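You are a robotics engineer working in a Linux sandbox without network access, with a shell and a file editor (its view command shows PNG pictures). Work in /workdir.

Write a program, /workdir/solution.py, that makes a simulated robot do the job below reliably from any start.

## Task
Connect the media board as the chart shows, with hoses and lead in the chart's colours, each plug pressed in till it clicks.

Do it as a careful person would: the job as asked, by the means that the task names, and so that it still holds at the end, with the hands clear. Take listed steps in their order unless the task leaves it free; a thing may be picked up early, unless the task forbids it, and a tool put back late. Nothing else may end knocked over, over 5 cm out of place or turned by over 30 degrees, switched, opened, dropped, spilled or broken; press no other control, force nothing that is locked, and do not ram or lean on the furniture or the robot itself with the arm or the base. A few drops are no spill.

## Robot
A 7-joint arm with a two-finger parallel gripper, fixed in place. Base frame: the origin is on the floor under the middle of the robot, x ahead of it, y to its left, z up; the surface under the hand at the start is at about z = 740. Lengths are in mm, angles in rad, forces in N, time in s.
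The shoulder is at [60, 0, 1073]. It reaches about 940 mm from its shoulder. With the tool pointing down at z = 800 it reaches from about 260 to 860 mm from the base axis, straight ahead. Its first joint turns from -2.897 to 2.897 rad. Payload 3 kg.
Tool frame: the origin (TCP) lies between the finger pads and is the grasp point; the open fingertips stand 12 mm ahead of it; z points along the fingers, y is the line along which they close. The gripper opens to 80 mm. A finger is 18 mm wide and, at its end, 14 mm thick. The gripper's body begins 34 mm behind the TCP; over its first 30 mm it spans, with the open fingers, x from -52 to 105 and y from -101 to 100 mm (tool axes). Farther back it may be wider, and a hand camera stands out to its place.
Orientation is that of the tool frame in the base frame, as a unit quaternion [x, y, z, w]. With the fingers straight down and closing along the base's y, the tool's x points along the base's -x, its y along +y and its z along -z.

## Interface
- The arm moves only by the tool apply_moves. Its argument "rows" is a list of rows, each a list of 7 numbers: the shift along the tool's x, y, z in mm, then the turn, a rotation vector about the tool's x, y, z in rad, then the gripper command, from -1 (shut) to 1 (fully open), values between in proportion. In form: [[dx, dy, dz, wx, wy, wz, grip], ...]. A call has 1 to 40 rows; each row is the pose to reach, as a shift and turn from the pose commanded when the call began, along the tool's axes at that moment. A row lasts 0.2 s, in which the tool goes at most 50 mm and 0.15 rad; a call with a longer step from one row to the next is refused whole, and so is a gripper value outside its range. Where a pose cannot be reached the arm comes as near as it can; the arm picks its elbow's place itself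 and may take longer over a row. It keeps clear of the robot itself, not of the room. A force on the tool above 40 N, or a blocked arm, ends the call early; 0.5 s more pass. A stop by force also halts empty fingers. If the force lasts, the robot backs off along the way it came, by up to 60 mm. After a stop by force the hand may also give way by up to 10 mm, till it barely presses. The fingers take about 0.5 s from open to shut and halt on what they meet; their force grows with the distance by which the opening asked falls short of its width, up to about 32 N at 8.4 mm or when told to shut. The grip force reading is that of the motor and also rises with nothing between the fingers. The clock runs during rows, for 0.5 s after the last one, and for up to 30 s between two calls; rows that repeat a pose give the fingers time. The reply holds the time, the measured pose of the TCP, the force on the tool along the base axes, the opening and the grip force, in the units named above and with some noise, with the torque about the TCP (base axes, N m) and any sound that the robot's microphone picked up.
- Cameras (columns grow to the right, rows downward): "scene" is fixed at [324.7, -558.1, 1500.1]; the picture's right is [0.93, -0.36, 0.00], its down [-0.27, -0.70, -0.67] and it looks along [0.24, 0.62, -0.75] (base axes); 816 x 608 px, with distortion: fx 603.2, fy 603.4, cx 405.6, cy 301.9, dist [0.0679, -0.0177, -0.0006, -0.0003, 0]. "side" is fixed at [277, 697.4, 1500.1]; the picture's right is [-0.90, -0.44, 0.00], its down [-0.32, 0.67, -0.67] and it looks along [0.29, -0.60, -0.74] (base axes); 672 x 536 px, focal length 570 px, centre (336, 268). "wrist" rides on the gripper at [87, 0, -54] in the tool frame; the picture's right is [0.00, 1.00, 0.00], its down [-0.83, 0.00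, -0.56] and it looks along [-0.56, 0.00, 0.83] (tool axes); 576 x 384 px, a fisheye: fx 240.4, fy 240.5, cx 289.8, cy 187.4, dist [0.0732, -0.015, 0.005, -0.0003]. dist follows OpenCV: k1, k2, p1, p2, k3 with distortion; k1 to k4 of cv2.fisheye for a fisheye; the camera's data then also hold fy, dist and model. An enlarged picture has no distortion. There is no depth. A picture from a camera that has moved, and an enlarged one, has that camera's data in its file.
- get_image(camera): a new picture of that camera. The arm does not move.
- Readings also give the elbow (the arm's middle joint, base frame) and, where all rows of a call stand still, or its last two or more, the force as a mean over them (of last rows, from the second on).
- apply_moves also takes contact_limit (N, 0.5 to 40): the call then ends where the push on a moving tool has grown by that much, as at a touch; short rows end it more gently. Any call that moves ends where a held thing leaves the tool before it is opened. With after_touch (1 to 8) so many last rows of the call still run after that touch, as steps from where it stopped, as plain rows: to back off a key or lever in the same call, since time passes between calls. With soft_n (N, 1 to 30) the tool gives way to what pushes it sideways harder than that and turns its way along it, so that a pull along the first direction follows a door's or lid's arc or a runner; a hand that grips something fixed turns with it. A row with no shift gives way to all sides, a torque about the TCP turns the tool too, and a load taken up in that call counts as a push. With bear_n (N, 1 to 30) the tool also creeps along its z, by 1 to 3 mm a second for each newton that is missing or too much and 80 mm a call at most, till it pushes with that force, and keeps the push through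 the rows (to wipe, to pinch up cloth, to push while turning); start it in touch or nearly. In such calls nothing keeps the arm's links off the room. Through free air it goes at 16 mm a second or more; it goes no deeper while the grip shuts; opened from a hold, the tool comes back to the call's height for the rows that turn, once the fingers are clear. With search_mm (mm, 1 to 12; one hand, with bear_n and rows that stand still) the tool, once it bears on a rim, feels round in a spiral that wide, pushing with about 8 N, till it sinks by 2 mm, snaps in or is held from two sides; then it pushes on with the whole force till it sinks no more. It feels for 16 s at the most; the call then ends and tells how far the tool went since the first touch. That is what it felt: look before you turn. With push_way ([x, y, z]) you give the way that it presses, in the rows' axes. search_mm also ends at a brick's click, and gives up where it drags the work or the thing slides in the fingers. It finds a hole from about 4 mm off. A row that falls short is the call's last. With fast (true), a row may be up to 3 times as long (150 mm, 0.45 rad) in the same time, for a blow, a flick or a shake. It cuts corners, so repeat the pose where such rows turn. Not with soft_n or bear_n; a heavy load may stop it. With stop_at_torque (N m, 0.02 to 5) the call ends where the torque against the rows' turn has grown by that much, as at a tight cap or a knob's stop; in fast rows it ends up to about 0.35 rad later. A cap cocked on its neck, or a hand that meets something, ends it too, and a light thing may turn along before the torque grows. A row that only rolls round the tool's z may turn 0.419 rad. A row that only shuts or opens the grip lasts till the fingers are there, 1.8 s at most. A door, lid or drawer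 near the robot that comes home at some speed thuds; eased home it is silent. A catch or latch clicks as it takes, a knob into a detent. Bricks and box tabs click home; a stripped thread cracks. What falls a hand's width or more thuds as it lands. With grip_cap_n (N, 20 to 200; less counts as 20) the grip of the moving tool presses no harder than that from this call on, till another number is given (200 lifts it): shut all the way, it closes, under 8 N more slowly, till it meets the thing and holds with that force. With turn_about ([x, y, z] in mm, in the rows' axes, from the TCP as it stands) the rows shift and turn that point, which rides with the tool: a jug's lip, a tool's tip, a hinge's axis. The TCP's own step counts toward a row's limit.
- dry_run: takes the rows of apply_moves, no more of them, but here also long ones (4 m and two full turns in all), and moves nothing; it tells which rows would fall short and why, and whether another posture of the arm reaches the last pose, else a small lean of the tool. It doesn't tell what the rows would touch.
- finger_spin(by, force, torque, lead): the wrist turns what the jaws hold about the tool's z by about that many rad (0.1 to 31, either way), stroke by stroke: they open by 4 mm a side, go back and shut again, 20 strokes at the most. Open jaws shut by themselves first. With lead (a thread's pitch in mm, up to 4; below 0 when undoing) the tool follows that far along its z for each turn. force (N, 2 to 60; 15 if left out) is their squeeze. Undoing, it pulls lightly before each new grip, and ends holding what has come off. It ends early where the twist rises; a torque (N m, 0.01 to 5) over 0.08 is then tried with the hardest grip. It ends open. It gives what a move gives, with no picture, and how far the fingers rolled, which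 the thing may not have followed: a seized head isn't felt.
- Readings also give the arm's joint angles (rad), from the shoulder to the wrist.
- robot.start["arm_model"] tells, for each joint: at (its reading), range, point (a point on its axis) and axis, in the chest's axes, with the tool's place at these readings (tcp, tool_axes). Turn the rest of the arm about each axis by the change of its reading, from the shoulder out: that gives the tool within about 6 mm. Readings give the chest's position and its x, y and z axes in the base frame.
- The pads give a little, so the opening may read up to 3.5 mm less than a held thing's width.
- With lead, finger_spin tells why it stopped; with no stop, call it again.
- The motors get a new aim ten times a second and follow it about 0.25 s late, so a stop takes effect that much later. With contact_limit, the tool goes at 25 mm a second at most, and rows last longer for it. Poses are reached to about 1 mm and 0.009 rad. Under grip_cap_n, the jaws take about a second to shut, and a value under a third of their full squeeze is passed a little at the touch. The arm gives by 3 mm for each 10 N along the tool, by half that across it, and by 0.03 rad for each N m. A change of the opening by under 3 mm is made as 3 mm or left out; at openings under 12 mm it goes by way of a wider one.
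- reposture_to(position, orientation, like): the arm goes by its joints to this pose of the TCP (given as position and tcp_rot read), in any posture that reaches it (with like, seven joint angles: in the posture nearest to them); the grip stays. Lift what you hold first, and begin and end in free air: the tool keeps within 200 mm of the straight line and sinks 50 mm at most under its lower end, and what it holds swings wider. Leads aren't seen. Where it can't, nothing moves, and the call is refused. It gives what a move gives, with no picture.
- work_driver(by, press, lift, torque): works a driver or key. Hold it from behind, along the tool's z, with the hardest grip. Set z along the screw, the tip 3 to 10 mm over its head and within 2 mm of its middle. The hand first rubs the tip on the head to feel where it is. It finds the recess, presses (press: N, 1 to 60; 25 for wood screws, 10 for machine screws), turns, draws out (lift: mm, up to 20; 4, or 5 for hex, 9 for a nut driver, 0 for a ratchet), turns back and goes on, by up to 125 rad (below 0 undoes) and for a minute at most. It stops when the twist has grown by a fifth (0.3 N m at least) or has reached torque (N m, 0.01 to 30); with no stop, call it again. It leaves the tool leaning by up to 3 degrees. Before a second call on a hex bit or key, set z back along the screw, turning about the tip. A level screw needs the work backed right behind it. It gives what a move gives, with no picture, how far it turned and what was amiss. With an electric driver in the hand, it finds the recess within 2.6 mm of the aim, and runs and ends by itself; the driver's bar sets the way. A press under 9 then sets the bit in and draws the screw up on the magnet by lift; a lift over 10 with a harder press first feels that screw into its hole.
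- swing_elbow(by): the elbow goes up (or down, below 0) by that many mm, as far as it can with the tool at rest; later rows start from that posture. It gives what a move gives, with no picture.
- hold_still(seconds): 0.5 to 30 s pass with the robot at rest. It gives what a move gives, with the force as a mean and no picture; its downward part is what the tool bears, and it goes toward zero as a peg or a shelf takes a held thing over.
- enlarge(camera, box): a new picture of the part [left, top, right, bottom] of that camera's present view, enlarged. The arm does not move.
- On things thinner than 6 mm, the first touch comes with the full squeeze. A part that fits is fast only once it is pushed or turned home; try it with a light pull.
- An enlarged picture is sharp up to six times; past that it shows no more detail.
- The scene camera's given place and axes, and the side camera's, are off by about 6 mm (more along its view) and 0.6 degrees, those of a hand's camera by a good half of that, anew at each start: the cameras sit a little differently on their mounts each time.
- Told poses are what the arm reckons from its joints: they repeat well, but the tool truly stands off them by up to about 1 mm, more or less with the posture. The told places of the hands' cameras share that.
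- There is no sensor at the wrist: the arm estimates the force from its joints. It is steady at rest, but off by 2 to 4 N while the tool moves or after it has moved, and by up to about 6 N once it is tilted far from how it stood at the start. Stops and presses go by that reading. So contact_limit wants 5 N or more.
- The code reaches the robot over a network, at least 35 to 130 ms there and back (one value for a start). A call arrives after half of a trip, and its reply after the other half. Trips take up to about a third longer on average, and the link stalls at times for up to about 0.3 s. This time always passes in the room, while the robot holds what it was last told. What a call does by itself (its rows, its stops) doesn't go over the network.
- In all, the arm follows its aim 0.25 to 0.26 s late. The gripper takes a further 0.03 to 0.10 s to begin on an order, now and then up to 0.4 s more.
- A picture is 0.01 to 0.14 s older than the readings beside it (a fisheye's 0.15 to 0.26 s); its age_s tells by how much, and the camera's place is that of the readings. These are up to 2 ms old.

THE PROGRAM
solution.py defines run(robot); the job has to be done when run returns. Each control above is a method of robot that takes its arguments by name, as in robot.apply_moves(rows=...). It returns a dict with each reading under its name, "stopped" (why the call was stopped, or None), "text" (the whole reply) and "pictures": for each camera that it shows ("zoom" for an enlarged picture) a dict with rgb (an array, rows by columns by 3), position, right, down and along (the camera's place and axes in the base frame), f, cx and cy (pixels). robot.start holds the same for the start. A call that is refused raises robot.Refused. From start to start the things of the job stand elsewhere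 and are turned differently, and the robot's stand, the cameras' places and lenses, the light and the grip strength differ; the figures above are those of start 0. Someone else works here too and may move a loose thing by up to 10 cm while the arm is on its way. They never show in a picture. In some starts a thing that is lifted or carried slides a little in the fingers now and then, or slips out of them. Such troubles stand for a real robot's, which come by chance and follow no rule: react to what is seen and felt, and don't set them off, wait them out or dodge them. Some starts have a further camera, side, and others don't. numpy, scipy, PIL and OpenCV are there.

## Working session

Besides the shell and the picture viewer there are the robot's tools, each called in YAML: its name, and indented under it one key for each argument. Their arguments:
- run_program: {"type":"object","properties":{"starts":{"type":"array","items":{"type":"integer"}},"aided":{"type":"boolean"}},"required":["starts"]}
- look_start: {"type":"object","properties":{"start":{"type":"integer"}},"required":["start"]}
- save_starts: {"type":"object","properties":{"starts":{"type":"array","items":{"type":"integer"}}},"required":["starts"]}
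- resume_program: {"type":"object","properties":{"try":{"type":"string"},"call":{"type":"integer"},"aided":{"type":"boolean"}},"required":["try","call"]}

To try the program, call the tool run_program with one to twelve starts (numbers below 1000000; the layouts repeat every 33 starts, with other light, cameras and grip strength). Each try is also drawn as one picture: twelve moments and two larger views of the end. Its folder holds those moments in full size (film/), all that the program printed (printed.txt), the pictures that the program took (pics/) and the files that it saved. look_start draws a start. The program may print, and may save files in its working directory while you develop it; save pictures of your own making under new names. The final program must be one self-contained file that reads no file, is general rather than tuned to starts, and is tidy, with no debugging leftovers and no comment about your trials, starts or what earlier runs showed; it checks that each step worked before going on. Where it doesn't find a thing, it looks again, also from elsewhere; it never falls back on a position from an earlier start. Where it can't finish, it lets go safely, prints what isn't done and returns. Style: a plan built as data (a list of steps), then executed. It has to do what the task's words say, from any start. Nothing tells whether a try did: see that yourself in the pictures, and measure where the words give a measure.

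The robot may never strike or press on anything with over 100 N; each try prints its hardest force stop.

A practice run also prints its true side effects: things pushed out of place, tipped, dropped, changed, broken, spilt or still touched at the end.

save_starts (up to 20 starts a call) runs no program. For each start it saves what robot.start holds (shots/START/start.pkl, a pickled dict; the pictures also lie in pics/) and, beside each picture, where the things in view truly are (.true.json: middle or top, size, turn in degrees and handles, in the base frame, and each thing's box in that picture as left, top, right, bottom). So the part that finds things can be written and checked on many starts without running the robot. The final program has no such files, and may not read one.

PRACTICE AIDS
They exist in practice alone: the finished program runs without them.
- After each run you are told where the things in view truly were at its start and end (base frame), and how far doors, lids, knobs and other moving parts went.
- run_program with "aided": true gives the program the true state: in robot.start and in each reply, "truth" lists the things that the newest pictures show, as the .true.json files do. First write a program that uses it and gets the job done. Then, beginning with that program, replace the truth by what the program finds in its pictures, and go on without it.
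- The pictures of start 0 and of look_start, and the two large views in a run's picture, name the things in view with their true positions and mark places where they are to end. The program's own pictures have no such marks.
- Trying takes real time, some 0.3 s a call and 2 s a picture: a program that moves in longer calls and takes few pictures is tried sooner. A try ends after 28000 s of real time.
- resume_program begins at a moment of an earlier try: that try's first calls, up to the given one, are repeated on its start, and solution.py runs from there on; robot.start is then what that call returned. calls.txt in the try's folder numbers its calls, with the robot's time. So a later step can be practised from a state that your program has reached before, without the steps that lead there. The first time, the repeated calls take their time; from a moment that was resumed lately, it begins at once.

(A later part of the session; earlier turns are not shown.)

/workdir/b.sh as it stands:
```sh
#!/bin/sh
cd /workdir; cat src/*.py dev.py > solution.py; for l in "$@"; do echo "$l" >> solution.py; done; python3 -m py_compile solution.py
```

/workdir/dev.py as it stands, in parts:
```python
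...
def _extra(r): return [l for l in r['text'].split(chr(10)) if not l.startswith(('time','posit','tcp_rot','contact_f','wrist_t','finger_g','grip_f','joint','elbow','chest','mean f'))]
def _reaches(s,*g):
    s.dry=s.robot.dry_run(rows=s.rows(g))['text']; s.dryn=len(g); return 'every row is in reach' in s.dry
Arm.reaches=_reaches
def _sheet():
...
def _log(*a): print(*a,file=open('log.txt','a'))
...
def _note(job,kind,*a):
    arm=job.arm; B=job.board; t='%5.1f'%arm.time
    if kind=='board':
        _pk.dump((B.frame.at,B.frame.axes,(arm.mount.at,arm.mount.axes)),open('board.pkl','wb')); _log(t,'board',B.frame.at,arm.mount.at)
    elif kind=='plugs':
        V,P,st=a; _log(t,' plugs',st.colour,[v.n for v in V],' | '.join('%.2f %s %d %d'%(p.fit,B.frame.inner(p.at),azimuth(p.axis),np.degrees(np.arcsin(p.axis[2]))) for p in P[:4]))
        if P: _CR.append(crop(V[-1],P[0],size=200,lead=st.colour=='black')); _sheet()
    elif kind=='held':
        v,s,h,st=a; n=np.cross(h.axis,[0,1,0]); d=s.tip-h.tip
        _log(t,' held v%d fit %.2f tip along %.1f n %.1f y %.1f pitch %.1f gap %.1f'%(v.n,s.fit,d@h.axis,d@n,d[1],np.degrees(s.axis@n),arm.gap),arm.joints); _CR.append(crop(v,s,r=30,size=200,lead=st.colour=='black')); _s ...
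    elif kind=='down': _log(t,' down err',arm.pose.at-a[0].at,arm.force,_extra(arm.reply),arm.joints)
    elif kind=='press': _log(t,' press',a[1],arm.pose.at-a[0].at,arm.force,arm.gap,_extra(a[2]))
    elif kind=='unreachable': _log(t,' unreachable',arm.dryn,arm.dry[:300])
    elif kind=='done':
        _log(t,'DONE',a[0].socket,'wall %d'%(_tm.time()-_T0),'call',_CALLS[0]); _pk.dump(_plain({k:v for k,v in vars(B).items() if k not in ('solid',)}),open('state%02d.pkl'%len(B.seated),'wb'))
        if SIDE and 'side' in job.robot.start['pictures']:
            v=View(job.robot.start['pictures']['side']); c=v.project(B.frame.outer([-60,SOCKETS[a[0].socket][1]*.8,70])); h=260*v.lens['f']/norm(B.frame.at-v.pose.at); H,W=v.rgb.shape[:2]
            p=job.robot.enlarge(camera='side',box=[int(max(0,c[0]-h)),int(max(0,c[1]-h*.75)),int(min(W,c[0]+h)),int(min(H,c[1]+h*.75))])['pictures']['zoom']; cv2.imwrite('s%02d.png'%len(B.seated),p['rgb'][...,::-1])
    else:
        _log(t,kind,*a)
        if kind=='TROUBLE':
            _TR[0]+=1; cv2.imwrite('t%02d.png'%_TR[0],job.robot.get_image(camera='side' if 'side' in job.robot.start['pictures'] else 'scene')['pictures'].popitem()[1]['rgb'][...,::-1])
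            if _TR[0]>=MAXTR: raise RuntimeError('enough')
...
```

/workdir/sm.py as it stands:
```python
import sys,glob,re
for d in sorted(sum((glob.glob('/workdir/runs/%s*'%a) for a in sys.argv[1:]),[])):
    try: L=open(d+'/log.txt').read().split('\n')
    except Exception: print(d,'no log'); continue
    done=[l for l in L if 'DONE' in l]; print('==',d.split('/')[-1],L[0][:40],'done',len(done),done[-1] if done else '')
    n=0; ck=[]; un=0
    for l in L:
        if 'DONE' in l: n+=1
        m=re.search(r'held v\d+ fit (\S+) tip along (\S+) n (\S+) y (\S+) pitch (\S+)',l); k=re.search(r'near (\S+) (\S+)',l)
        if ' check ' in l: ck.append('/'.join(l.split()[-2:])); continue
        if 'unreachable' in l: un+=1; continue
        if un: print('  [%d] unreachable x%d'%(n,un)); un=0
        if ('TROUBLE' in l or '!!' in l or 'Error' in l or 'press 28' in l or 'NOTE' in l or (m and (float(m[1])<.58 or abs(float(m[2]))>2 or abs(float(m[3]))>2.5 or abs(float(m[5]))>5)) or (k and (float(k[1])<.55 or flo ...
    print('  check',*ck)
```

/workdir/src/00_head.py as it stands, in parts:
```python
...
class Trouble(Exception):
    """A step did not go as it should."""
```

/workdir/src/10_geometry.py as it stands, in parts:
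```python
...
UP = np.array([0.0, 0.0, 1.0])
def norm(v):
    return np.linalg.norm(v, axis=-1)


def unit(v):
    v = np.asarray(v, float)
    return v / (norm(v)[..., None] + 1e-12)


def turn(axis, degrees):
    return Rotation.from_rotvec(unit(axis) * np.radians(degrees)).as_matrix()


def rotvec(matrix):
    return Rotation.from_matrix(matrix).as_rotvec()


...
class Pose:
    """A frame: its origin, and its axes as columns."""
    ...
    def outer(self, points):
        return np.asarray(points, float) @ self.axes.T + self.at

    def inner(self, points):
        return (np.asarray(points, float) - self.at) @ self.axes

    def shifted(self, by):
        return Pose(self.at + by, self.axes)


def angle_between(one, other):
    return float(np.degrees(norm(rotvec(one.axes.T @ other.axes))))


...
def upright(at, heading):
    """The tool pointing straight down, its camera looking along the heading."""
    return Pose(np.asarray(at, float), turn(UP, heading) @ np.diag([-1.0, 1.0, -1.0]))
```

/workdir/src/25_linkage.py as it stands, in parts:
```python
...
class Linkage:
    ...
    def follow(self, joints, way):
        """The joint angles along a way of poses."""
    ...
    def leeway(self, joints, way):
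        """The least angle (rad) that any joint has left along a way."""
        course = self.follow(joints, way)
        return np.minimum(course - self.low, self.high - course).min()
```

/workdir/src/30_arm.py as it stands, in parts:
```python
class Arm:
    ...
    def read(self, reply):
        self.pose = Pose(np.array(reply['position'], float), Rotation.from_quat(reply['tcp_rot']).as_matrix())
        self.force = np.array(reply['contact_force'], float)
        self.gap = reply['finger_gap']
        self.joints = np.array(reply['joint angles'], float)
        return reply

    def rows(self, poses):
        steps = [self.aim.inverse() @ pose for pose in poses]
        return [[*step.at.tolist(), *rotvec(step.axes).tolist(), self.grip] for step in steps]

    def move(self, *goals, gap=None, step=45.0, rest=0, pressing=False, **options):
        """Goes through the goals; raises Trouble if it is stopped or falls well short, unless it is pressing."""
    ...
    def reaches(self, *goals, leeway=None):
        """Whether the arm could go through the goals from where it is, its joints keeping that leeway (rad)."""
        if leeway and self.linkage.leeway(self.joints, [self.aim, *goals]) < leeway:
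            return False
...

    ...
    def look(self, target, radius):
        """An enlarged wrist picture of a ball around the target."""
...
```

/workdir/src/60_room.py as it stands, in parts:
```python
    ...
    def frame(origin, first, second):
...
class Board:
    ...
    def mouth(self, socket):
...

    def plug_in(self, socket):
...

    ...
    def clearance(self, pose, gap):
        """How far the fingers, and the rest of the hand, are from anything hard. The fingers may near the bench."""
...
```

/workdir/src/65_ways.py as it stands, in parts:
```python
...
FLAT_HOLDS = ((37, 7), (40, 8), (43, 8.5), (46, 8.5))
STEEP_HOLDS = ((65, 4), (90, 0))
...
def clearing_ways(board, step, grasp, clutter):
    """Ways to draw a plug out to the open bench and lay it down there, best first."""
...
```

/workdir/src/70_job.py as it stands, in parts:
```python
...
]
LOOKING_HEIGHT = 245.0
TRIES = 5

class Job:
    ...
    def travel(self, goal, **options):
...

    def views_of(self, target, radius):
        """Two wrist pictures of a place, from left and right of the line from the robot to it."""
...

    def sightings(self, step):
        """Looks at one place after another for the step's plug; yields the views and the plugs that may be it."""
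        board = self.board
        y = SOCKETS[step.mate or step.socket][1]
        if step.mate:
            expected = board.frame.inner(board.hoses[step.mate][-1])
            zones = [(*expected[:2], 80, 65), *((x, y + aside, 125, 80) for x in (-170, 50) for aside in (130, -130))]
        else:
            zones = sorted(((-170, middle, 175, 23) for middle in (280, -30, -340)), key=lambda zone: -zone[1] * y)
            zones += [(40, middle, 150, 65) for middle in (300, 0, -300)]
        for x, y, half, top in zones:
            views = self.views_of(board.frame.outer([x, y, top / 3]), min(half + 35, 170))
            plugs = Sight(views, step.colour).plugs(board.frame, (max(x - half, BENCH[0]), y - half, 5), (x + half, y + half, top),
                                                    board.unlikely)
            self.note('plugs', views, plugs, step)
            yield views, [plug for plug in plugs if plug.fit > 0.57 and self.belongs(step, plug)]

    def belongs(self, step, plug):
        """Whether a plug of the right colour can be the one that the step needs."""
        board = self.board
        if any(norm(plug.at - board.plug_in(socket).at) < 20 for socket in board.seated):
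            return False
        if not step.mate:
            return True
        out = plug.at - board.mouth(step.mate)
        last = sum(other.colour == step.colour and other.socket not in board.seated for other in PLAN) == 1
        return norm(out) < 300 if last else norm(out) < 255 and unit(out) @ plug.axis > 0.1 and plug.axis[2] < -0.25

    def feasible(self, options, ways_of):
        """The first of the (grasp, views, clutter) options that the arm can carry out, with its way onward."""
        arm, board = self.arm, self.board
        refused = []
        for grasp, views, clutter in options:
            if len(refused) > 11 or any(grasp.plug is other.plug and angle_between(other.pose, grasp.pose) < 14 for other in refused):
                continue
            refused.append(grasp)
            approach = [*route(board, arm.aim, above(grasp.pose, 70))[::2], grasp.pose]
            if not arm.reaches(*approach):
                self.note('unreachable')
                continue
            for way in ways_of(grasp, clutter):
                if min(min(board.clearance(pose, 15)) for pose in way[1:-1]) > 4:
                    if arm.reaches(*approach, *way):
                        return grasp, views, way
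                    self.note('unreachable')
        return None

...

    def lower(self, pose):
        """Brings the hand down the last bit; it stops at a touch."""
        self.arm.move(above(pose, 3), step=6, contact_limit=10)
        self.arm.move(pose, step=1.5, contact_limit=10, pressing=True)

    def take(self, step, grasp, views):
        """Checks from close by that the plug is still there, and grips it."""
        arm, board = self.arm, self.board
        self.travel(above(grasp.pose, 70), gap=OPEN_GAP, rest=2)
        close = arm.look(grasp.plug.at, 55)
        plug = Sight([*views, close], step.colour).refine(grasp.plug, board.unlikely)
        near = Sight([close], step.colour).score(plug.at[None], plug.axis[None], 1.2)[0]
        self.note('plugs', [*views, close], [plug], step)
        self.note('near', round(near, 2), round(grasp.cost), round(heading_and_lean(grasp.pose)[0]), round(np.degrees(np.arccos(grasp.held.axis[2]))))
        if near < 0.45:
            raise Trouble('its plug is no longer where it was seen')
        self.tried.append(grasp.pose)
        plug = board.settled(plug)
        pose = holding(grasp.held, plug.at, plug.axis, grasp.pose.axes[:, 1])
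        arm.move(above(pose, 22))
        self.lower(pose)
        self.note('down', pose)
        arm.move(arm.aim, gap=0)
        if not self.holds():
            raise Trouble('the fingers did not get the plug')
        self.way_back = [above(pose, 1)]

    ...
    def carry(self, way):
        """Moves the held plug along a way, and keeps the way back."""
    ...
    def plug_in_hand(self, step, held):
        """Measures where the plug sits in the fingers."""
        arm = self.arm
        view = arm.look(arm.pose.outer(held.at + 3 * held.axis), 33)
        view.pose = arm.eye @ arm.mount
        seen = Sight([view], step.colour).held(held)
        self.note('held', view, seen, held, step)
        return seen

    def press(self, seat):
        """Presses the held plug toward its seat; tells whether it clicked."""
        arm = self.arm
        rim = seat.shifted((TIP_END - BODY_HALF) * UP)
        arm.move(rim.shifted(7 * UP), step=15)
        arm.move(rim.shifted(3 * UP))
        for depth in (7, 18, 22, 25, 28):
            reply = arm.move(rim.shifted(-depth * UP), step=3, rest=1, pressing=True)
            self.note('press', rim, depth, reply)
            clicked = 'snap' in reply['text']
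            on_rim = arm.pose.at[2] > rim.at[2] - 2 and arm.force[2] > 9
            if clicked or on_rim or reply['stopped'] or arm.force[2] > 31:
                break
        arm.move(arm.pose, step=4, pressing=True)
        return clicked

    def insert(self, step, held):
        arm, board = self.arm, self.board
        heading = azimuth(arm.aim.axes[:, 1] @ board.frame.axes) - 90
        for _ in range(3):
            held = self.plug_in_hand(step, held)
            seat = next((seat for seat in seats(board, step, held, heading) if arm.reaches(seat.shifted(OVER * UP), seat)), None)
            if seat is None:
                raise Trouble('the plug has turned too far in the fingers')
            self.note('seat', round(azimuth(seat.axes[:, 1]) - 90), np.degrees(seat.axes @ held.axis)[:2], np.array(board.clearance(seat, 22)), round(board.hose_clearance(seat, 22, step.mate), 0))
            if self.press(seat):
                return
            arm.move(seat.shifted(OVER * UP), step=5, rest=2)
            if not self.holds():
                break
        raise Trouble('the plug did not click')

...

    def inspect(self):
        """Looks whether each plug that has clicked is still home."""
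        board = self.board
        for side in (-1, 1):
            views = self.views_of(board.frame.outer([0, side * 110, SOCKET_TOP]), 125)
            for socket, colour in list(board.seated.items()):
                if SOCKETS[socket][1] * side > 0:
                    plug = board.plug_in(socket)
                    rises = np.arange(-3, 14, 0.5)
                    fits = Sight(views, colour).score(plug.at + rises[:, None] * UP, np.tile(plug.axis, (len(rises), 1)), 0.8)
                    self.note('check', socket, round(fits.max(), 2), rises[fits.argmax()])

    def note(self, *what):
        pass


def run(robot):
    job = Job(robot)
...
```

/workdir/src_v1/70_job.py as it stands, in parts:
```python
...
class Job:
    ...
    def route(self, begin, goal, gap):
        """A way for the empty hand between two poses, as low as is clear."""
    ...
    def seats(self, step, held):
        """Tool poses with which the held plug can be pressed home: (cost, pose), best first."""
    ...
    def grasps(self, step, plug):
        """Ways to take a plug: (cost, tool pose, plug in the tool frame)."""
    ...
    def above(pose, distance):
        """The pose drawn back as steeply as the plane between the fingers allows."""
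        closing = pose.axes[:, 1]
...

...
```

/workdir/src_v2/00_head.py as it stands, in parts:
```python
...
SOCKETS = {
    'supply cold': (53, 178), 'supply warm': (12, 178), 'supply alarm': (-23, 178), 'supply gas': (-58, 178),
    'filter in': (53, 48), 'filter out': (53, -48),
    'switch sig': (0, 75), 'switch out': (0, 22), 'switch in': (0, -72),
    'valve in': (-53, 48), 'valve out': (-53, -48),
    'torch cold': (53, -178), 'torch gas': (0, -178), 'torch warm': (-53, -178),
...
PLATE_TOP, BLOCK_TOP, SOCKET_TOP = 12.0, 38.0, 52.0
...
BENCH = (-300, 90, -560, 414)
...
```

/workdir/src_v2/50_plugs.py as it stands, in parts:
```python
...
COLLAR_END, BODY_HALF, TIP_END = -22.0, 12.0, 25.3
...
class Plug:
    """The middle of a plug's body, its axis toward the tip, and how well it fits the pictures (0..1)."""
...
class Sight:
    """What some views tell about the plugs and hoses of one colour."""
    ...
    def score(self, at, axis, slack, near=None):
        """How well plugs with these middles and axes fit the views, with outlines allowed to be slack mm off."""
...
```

```bash
cd /workdir && python3 - <<'E'
s=open('src/70_job.py').read()
old=s[s.index("    def sightings("):s.index("    def belongs(")]
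new='''    def sightings(self, step):
        """Looks at one place after another for the step's plug; yields the views and the plugs that may be it."""
        board = self.board
        y = SOCKETS[step.mate or step.socket][1]
        if step.mate:
            likely = [(*board.frame.inner(board.hoses[step.mate][-1])[:2], 85, 65)]
            others = [(x, y + aside, 125, 80) for x in (-170, 50) for aside in (130, -130)]
        else:
            likely = sorted(((-170, middle, 175, 23) for middle in (280, -30, -340)), key=lambda zone: -zone[1] * y)
            others = [(0, middle, 150, 75) for middle in (300, 0, -300)]
        found = False
        for zone in likely + others:
            if found and zone in others:
                return
            x, y, half, top = zone
            views = self.views_of(board.frame.outer([x, y, top / 3]), min(half + 35, 170))
            plugs = Sight(views, step.colour).plugs(board.frame, (max(x - half, BENCH[0]), y - half, 5), (x + half, y + half, top),
                                                    board.unlikely)
            self.note('plugs', views, plugs, step)
            plugs = [plug for plug in plugs if self.belongs(step, plug)]
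            found = found or bool(plugs)
            yield views, plugs

'''
s=s.replace(old,new)
s=s.replace('''        if any(norm(plug.at - board.plug_in(socket).at) < 20 for socket in board.seated):
            return False
''','''        if plug.fit < (0.61 if step.colour == 'black' else 0.55):
            return False
        if any(norm(plug.at - board.plug_in(socket).at) < 20 for socket in board.seated):
            return False
''')
old=s[s.index("    def feasible("):s.index("    def lower(")]
new='''    def feasible(self, options, ways_of, leeway=None):
        """The first of the (grasp, views, clutter) options that the arm can carry out, with its way onward."""
        arm, board = self.arm, self.board
        refused = []
        for grasp, views, clutter in options:
            if len(refused) > 7 or any(norm(grasp.plug.at - other.plug.at) < 15 and angle_between(other.pose, grasp.pose) < 14
                                       for other in refused):
                continue
            refused.append(grasp)
            approach = [*route(board, arm.aim, above(grasp.pose, 70))[::2], grasp.pose]
            if not arm.reaches(*approach, leeway=leeway):
                self.note('unreachable', 'approach', leeway)
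                continue
            for way in itertools.islice(ways_of(grasp, clutter), 4):
                if min(min(board.clearance(pose, 15)) for pose in way[1:-1]) > 4:
                    if arm.reaches(*approach, *way, leeway=leeway):
                        self.note('plan', arm.linkage.follow(arm.joints, [arm.aim, *approach, *way[:-1]])[-1])
                        return grasp, views, way
                    self.note('unreachable', 'way', leeway)
        return None

    def ranked(self, step, seen, holds):
        """(grasp, views, clutter) options for the plugs seen, best first; what has failed before comes later."""
        options = [(grasp, views, clutter) for plug, views, clutter in seen for grasp in grasps(self.board, step, plug, clutter, holds)]
        for (grasp, _, _), other in itertools.product(options, self.tried):
            if norm(grasp.plug.at - other.plug.at) < 10:
                grasp.cost += 40 if angle_between(grasp.pose, other.pose) < 14 else 20
        return sorted(options, key=lambda option: option[0].cost)

    def choose(self, step):
        """Finds the step's plug, and picks a grasp and a way to the socket. A plug that lies too tight is drawn out."""
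        board = self.board

        def to_socket(grasp, _):
            for seat in seats(board, step, grasp.held, step.heading):
                yield (second_way if step.mate else first_way)(board, step, grasp, seat) + [seat]

        seen = []
        for views, plugs in self.sightings(step):
            here = [(plug, views, board.clutter(views, plug, step.colour)) for plug in plugs]
            options = self.ranked(step, here, FLAT_HOLDS)
            self.note('costs', [round(option[0].cost) for option in options[:6]])
            choice = self.feasible([option for option in options if option[0].cost < 45], to_socket, leeway=0.12)
            if choice:
                return choice
            seen += here
        if not seen:
            raise Trouble('its plug was not found')
        choice = self.feasible([option for option in self.ranked(step, seen, FLAT_HOLDS) if option[0].cost < 110], to_socket)
        if choice:
            return choice
        choice = self.feasible(self.ranked(step, seen, STEEP_HOLDS), lambda grasp, clutter: clearing_ways(board, step, grasp, clutter))
        if not choice:
            raise Trouble('its plug lies where it cannot be taken')
        grasp, views, way = choice
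        self.take(step, grasp, views)
        self.carry(way[:-1])
        self.way_back = way[-2:]
        raise Trouble('its plug had to be drawn clear first')

'''
s=s.replace(old,new)
s=s.replace("self.tried.append(grasp.pose)","self.tried.append(grasp)")
s=s.replace("""        self.note('held', view, seen, held, step)
        return seen
""","""        self.note('held', view, seen, held, step)
        return Plug(seen.at * [1, 0.3, 1], unit(seen.axis * [1, 0, 1]), seen.fit)
""")
old=s[s.index("    def press("):s.index("    def insert(")]
new='''    def press(self, seat, socket):
        """Presses the held plug toward its seat, rocking it a little if it sticks; tells whether it clicked."""
        arm = self.arm
        rim = seat.shifted((TIP_END - BODY_HALF) * UP)
        arm.move(rim.shifted(7 * UP), step=15)
        arm.move(rim.shifted(3 * UP))
        for depth, pitch, roll in PRESSES:
            rock = turn(rim.axes[:, 1], pitch) @ turn(np.cross(rim.axes[:, 1], UP), roll)
            lever = rim.at - self.board.mouth(socket) - 4 * UP
            reply = arm.move(Pose(rim.at - depth * UP + rock @ lever - lever, rock @ rim.axes), step=3, rest=1, pressing=True)
            self.note('press', rim, (depth, pitch, roll), reply)
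            clicked = 'snap' in reply['text']
            on_rim = arm.pose.at[2] > rim.at[2] - 2.5 and arm.force[2] > 10
            if clicked or on_rim or reply['stopped'] or arm.force[2] > 33:
                break
        arm.move(arm.pose, step=4, pressing=True)
        return clicked

'''
s=s.replace(old,new).replace("self.press(seat)","self.press(seat, step.socket)")
s=s.replace("LOOKING_HEIGHT = 245.0\n","""# The pushes that press a plug home: how far the yielding arm aims past the rim, and how it tilts the plug.
PRESSES = [(7, 0, 0), (18, 0, 0), (22, 0, 0), (23, -2, 0), (23, 2, 0), (24, 0, 1.5), (24, 0, -1.5), (25, -4, 0), (25, 4, 0),
           (28, 0, 0), (28, -2, 0)]
LOOKING_HEIGHT = 245.0
""")
old=s[s.index("    def inspect("):s.index("    def note(")]
new='''    def inspect(self):
        """Looks whether each plug that has clicked is still home."""
        board = self.board
        for side in (-1, 1):
            views = []
            for aside in (-1, 0, 1):
                pose = upright([-130, side * 113 + aside * 60, 175], 0)
                self.travel(board.frame @ Pose(pose.at, turn(UP, -25 * aside) @ turn([0, 1, 0], -22) @ pose.axes), gap=80, rest=2)
                views.append(self.arm.look(board.frame.outer([-20, side * 110, SOCKET_TOP]), 115))
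            for socket, colour in list(board.seated.items()):
                if SOCKETS[socket][1] * side > 0:
                    plug = board.plug_in(socket)
                    rises = np.arange(-3, 14, 0.5)
                    fits = Sight(views, colour).score(plug.at + rises[:, None] * UP, np.tile(plug.axis, (len(rises), 1)), 0.8)
                    self.note('check', socket, round(fits.max(), 2), rises[fits.argmax()])

'''
s=s.replace(old,new)
open('src/70_job.py','w').write(s)
s=open('dev.py').read()
old=s[s.index("def _reaches"):s.index("Arm.reaches=")]
s=s.replace(old,'''def _reaches(s,*g,leeway=None):
    if leeway:
        m=s.linkage.leeway(s.joints,[s.aim,*g]); s.dry='leeway %.2f'%m; s.dryn=len(g)
        if m<leeway: return False
    s.dry=s.robot.dry_run(rows=s.rows(g))['text']; s.dryn=len(g); return 'every row is in reach' in s.dry
''').replace("_log(t,' unreachable',arm.dryn","_log(t,' unreachable',*a,arm.dryn").replace("_log(t,' press',a[1],arm.pose.at-a[0].at,","_log(t,' press',*a[1],arm.pose.at-a[0].at,np.degrees(rotvec(a[0].axes.T@arm.pose.axes)),")
open('dev.py','w').write(s)
s=open('sm.py').read().replace("'press 28' in l","re.search('press (2[3-9])',l)").replace("if ('TROUBLE' in l or","if l.startswith('    ') and '!!' not in l: continue\n        if ('TROUBLE' in l or")
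open('sm.py','w').write(s)
E
./b.sh MAXTR=6
```

```text
(no output)
```

run_program:
  starts: [1,2,6,23,24,11]

```text
start 1: the program ran to its end; ended at 439 s after 362 calls; force stops 0; side effects: none; picture: runs/025_start1/film.png
truly, at the start (base frame, mm): blue hose middle [440.0, -113.0, 744.0]; blue hose plug middle [426.0, 36.0, 747.0], turned -176.0 degrees; blue hose plug middle [454.0, -262.0, 747.0], turned -177.0 degrees; blue hose middle [550.0, 349.0, 744.0]; blue hose plug middle [557.0, 498.0, 747.0], turned 177.0 degrees; blue hose plug middle [544.0, 199.0, 747.0], turned 176.0 degrees; red hose middle [451.0, 339.0, 744.0]; red hose plug middle [443.0, 489.0, 747.0], turned -175.0 degrees; red hose plug middle [459.0, 190.0, 747.0], turned -176.0 degrees; red hose middle [529.0, -57.0, 745.0]; red hose plug middle [536.0, 93.0, 747.0], turned 171.0 degrees; red hose plug middle [518.0, -206.0, 748.0], turned -96.0 degrees; yellow hose middle [501.0, 327.0, 744.0]; yellow hose plug middle [496.0, 476.0, 747.0], turned -178.0 degrees; yellow hose plug middle [506.0, 177.0, 747.0], turned -178.0 degrees; yellow hose middle [515.0, -141.0, 744.0]
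truly, at the end (base frame, mm): blue hose middle [749.0, 257.0, 879.0]; blue hose plug middle [748.0, 188.0, 803.0], turned 53.0 degrees; blue hose plug middle [748.0, 318.0, 803.0], turned -134.0 degrees; blue hose middle [549.0, 349.0, 744.0]; blue hose plug middle [554.0, 498.0, 747.0], turned -179.0 degrees; blue hose plug middle [543.0, 199.0, 747.0], turned 170.0 degrees; red hose middle [703.0, 243.0, 874.0]; red hose plug middle [707.0, 318.0, 803.0], turned 40.0 degrees; red hose plug middle [695.0, 162.0, 803.0], turned -113.0 degrees; red hose middle [529.0, -57.0, 745.0]; red hose plug middle [536.0, 93.0, 747.0], turned 170.0 degrees; red hose plug middle [519.0, -206.0, 748.0], turned -95.0 degrees; yellow hose middle [636.0, 248.0, 877.0]; yellow hose plug middle [642.0, 187.0, 803.0], turned 45.0 degrees; yellow hose plug middle [636.0, 318.0, 803.0], turned -136.0 degrees; yellow hose middle [515.0, -141.0, 744.0]
torch cold: the hand was stopped on its way.
torch cold: the arm could not reach.
torch cold: the arm could not reach.
torch cold: the arm could not reach.
torch cold: the arm could not reach.
switch in: the arm could not reach.

start 2: the program ran to its end; ended at 616 s after 461 calls; force stops 1, the hardest at 40 N; side effects: none; picture: runs/025_start2/film.png
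truly, at the start (base frame, mm): blue hose middle [540.0, -29.0, 744.0]; blue hose plug middle [529.0, 120.0, 747.0], turned 179.0 degrees; blue hose plug middle [545.0, -179.0, 747.0], turned 172.0 degrees; blue hose middle [685.0, 326.0, 744.0]; blue hose plug middle [736.0, 467.0, 747.0], turned 154.0 degrees; blue hose plug middle [637.0, 185.0, 747.0], turned 155.0 degrees; red hose middle [539.0, 340.0, 744.0]; red hose plug middle [542.0, 489.0, 747.0], turned -179.0 degrees; red hose plug middle [536.0, 190.0, 747.0], turned -180.0 degrees; red hose middle [607.0, -40.0, 744.0]; red hose plug middle [648.0, 104.0, 747.0], turned 164.0 degrees; red hose plug middle [564.0, -183.0, 747.0], turned 163.0 degrees; yellow hose middle [594.0, 345.0, 744.0]; yellow hose plug middle [600.0, 495.0, 747.0], turned 178.0 degrees; yellow hose plug middle [588.0, 196.0, 747.0], turned 178.0 degrees; yellow hose middle [677.0, -140.0, 745.0]
truly, at the end (base frame, mm): blue hose middle [848.0, 256.0, 879.0]; blue hose plug middle [848.0, 188.0, 803.0], turned 53.0 degrees; blue hose plug middle [848.0, 318.0, 803.0], turned -152.0 degrees; blue hose middle [850.0, 31.0, 879.0]; blue hose plug middle [848.0, 93.0, 803.0], turned 77.0 degrees; blue hose plug middle [848.0, -38.0, 803.0], turned -119.0 degrees; red hose middle [802.0, 243.0, 875.0]; red hose plug middle [795.0, 162.0, 803.0], turned 67.0 degrees; red hose plug middle [807.0, 318.0, 803.0], turned -139.0 degrees; red hose middle [762.0, 23.0, 879.0]; red hose plug middle [742.0, -38.0, 803.0], turned 86.0 degrees; red hose plug middle [795.0, 68.0, 803.0], turned -137.0 degrees; yellow hose middle [743.0, 256.0, 879.0]; yellow hose plug middle [742.0, 188.0, 803.0], turned 45.0 degrees; yellow hose plug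 middle [737.0, 318.0, 803.0], turned -130.0 degrees; yellow hose middle [769.0, 28.0, 877.0]
switch sig: its plug had to be drawn clear first.
torch cold: its plug had to be drawn clear first.

start 6: the program ran to its end; ended at 527 s after 399 calls; force stops 0; side effects: none; picture: runs/025_start6/film.png
truly, at the start (base frame, mm): blue hose middle [441.0, -24.0, 744.0]; blue hose plug middle [430.0, 125.0, 747.0], turned -177.0 degrees; blue hose plug middle [451.0, -173.0, 747.0], turned -178.0 degrees; blue hose middle [525.0, 321.0, 744.0]; blue hose plug middle [527.0, 471.0, 747.0], turned 179.0 degrees; blue hose plug middle [524.0, 172.0, 747.0], turned 178.0 degrees; red hose middle [430.0, 339.0, 744.0]; red hose plug middle [421.0, 488.0, 747.0], turned -175.0 degrees; red hose plug middle [438.0, 190.0, 747.0], turned -176.0 degrees; red hose middle [525.0, -47.0, 744.0]; red hose plug middle [526.0, 103.0, 747.0], turned -178.0 degrees; red hose plug middle [525.0, -196.0, 747.0], turned -179.0 degrees; yellow hose middle [470.0, 320.0, 744.0]; yellow hose plug middle [462.0, 469.0, 747.0], turned -176.0 degrees; yellow hose plug middle [478.0, 170.0, 747.0], turned -177.0 degrees; yellow hose middle [477.0, -44.0, 744.0]
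truly, at the end (base frame, mm): blue hose middle [750.0, 32.0, 879.0]; blue hose plug middle [748.0, 93.0, 803.0], turned 79.0 degrees; blue hose plug middle [748.0, -38.0, 803.0], turned -117.0 degrees; blue hose middle [748.0, 258.0, 879.0]; blue hose plug middle [748.0, 188.0, 803.0], turned 53.0 degrees; blue hose plug middle [748.0, 319.0, 803.0], turned -131.0 degrees; red hose middle [704.0, 244.0, 874.0]; red hose plug middle [707.0, 318.0, 803.0], turned 42.0 degrees; red hose plug middle [695.0, 162.0, 803.0], turned -113.0 degrees; red hose middle [662.0, 23.0, 879.0]; red hose plug middle [695.0, 68.0, 803.0], turned 44.0 degrees; red hose plug middle [642.0, -37.0, 803.0], turned -52.0 degrees; yellow hose middle [640.0, 256.0, 879.0]; yellow hose plug middle [642.0, 188.0, 803.0], turned 45.0 degrees; yellow hose plug middle [636.0, 318.0, 803.0], turned -133.0 degrees; yellow hose middle [670.0, 30.0, 877.0]

start 23: the program ran to its end; ended at 577 s after 429 calls; force stops 0; side effects: none; picture: runs/025_start23/film.png
truly, at the start (base frame, mm): blue hose middle [557.0, -110.0, 744.0]; blue hose plug middle [565.0, 40.0, 747.0], turned 173.0 degrees; blue hose plug middle [541.0, -258.0, 747.0], turned 166.0 degrees; blue hose middle [645.0, 385.0, 744.0]; blue hose plug middle [650.0, 535.0, 747.0], turned 177.0 degrees; blue hose plug middle [639.0, 236.0, 747.0], turned 176.0 degrees; red hose middle [486.0, 379.0, 744.0]; red hose plug middle [481.0, 529.0, 747.0], turned -176.0 degrees; red hose plug middle [490.0, 230.0, 747.0], turned -177.0 degrees; red hose middle [582.0, 2.0, 744.0]; red hose plug middle [574.0, 152.0, 747.0], turned -175.0 degrees; red hose plug middle [589.0, -147.0, 747.0], turned -176.0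 degrees; yellow hose middle [540.0, 395.0, 744.0]; yellow hose plug middle [539.0, 545.0, 747.0], turned -179.0 degrees; yellow hose plug middle [542.0, 246.0, 747.0], turned -180.0 degrees; yellow hose middle [531.0, -25.0, 744.0]
truly, at the end (base frame, mm): blue hose middle [800.0, 81.0, 879.0]; blue hose plug middle [798.0, 142.0, 803.0], turned 94.0 degrees; blue hose plug middle [798.0, 12.0, 803.0], turned -118.0 degrees; blue hose middle [796.0, 306.0, 879.0]; blue hose plug middle [798.0, 238.0, 803.0], turned 50.0 degrees; blue hose plug middle [797.0, 368.0, 803.0], turned -138.0 degrees; red hose middle [753.0, 293.0, 874.0]; red hose plug middle [757.0, 368.0, 803.0], turned 41.0 degrees; red hose plug middle [745.0, 212.0, 803.0], turned -112.0 degrees; red hose middle [712.0, 73.0, 879.0]; red hose plug middle [692.0, 12.0, 803.0], turned 119.0 degrees; red hose plug middle [745.0, 118.0, 803.0], turned -139.0 degrees; yellow hose middle [692.0, 305.0, 880.0]; yellow hose plug middle [692.0, 239.0, 803.0], turned 45.0 degrees; yellow hose plug middle [687.0, 368.0, 803.0], turned -134.0 degrees; yellow hose middle [719.0, 78.0, 877.0]
switch sig: its plug had to be drawn clear first.

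start 24: the program ran to its end; ended at 729 s after 568 calls; force stops 0; side effects: none; picture: runs/025_start24/film.png
truly, at the start (base frame, mm): blue hose middle [499.0, -9.0, 744.0]; blue hose plug middle [497.0, 141.0, 747.0], turned 180.0 degrees; blue hose plug middle [500.0, -158.0, 747.0], turned 179.0 degrees; blue hose middle [624.0, 363.0, 744.0]; blue hose plug middle [644.0, 511.0, 747.0], turned 172.0 degrees; blue hose plug middle [605.0, 215.0, 747.0], turned 171.0 degrees; red hose middle [483.0, 366.0, 744.0]; red hose plug middle [480.0, 515.0, 747.0], turned -177.0 degrees; red hose plug middle [485.0, 216.0, 747.0], turned -178.0 degrees; red hose middle [593.0, -3.0, 744.0]; red hose plug middle [594.0, 146.0, 747.0], turned -178.0 degrees; red hose plug middle [592.0, -153.0, 747.0], turned -179.0 degrees; yellow hose middle [544.0, 364.0, 744.0]; yellow hose plug middle [548.0, 514.0, 747.0], turned 179.0 degrees; yellow hose plug middle [540.0, 215.0, 747.0], turned 178.0 degrees; yellow hose middle [543.0, -31.0, 744.0]
truly, at the end (base frame, mm): blue hose middle [798.0, 307.0, 879.0]; blue hose plug middle [798.0, 238.0, 803.0], turned 53.0 degrees; blue hose plug middle [797.0, 368.0, 803.0], turned -117.0 degrees; blue hose middle [800.0, 82.0, 879.0]; blue hose plug middle [799.0, 12.0, 803.0], turned 62.0 degrees; blue hose plug middle [798.0, 142.0, 803.0], turned -96.0 degrees; red hose middle [752.0, 295.0, 874.0]; red hose plug middle [757.0, 368.0, 803.0], turned 38.0 degrees; red hose plug middle [745.0, 213.0, 803.0], turned -113.0 degrees; red hose middle [713.0, 75.0, 878.0]; red hose plug middle [692.0, 13.0, 803.0], turned 85.0 degrees; red hose plug middle [746.0, 118.0, 803.0], turned -138.0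 degrees; yellow hose middle [690.0, 305.0, 879.0]; yellow hose plug middle [692.0, 238.0, 803.0], turned 45.0 degrees; yellow hose plug middle [686.0, 368.0, 803.0], turned -135.0 degrees; yellow hose middle [719.0, 79.0, 877.0]
supply cold: the plug did not click.
torch cold: the arm could not reach.
torch cold: the arm could not reach.

start 11: the program ran to its end; ended at 558 s after 429 calls; force stops 0; side effects: none; picture: runs/025_start11/film.png
truly, at the start (base frame, mm): blue hose middle [537.0, -25.0, 744.0]; blue hose plug middle [530.0, 124.0, 747.0], turned -178.0 degrees; blue hose plug middle [543.0, -175.0, 747.0], turned -179.0 degrees; blue hose middle [645.0, 353.0, 744.0]; blue hose plug middle [642.0, 502.0, 747.0], turned -180.0 degrees; blue hose plug middle [648.0, 203.0, 747.0], turned 179.0 degrees; red hose middle [544.0, 347.0, 744.0]; red hose plug middle [539.0, 497.0, 747.0], turned -176.0 degrees; red hose plug middle [548.0, 198.0, 747.0], turned -177.0 degrees; red hose middle [636.0, -55.0, 744.0]; red hose plug middle [626.0, 94.0, 747.0], turned -174.0 degrees; red hose plug middle [646.0, -205.0, 747.0], turned -175.0 degrees; yellow hose middle [581.0, 370.0, 744.0]; yellow hose plug middle [576.0, 520.0, 747.0], turned -178.0 degrees; yellow hose plug middle [585.0, 221.0, 747.0], turned -178.0 degrees; yellow hose middle [578.0, -10.0, 744.0]
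truly, at the end (base frame, mm): blue hose middle [849.0, 81.0, 879.0]; blue hose plug middle [848.0, 12.0, 803.0], turned 63.0 degrees; blue hose plug middle [848.0, 142.0, 803.0], turned -103.0 degrees; blue hose middle [849.0, 307.0, 879.0]; blue hose plug middle [848.0, 238.0, 803.0], turned 52.0 degrees; blue hose plug middle [848.0, 368.0, 803.0], turned -133.0 degrees; red hose middle [803.0, 293.0, 875.0]; red hose plug middle [795.0, 212.0, 803.0], turned 67.0 degrees; red hose plug middle [807.0, 368.0, 803.0], turned -139.0 degrees; red hose middle [762.0, 73.0, 879.0]; red hose plug middle [742.0, 13.0, 803.0], turned 111.0 degrees; red hose plug middle [795.0, 118.0, 803.0], turned -138.0 degrees; yellow hose middle [742.0, 305.0, 880.0]; yellow hose plug middle [742.0, 238.0, 803.0], turned 45.0 degrees; yellow hose plug middle [737.0, 368.0, 803.0], turned -134.0 degrees; yellow hose middle [770.0, 79.0, 877.0]
torch cold: the hand was stopped on its way.
```

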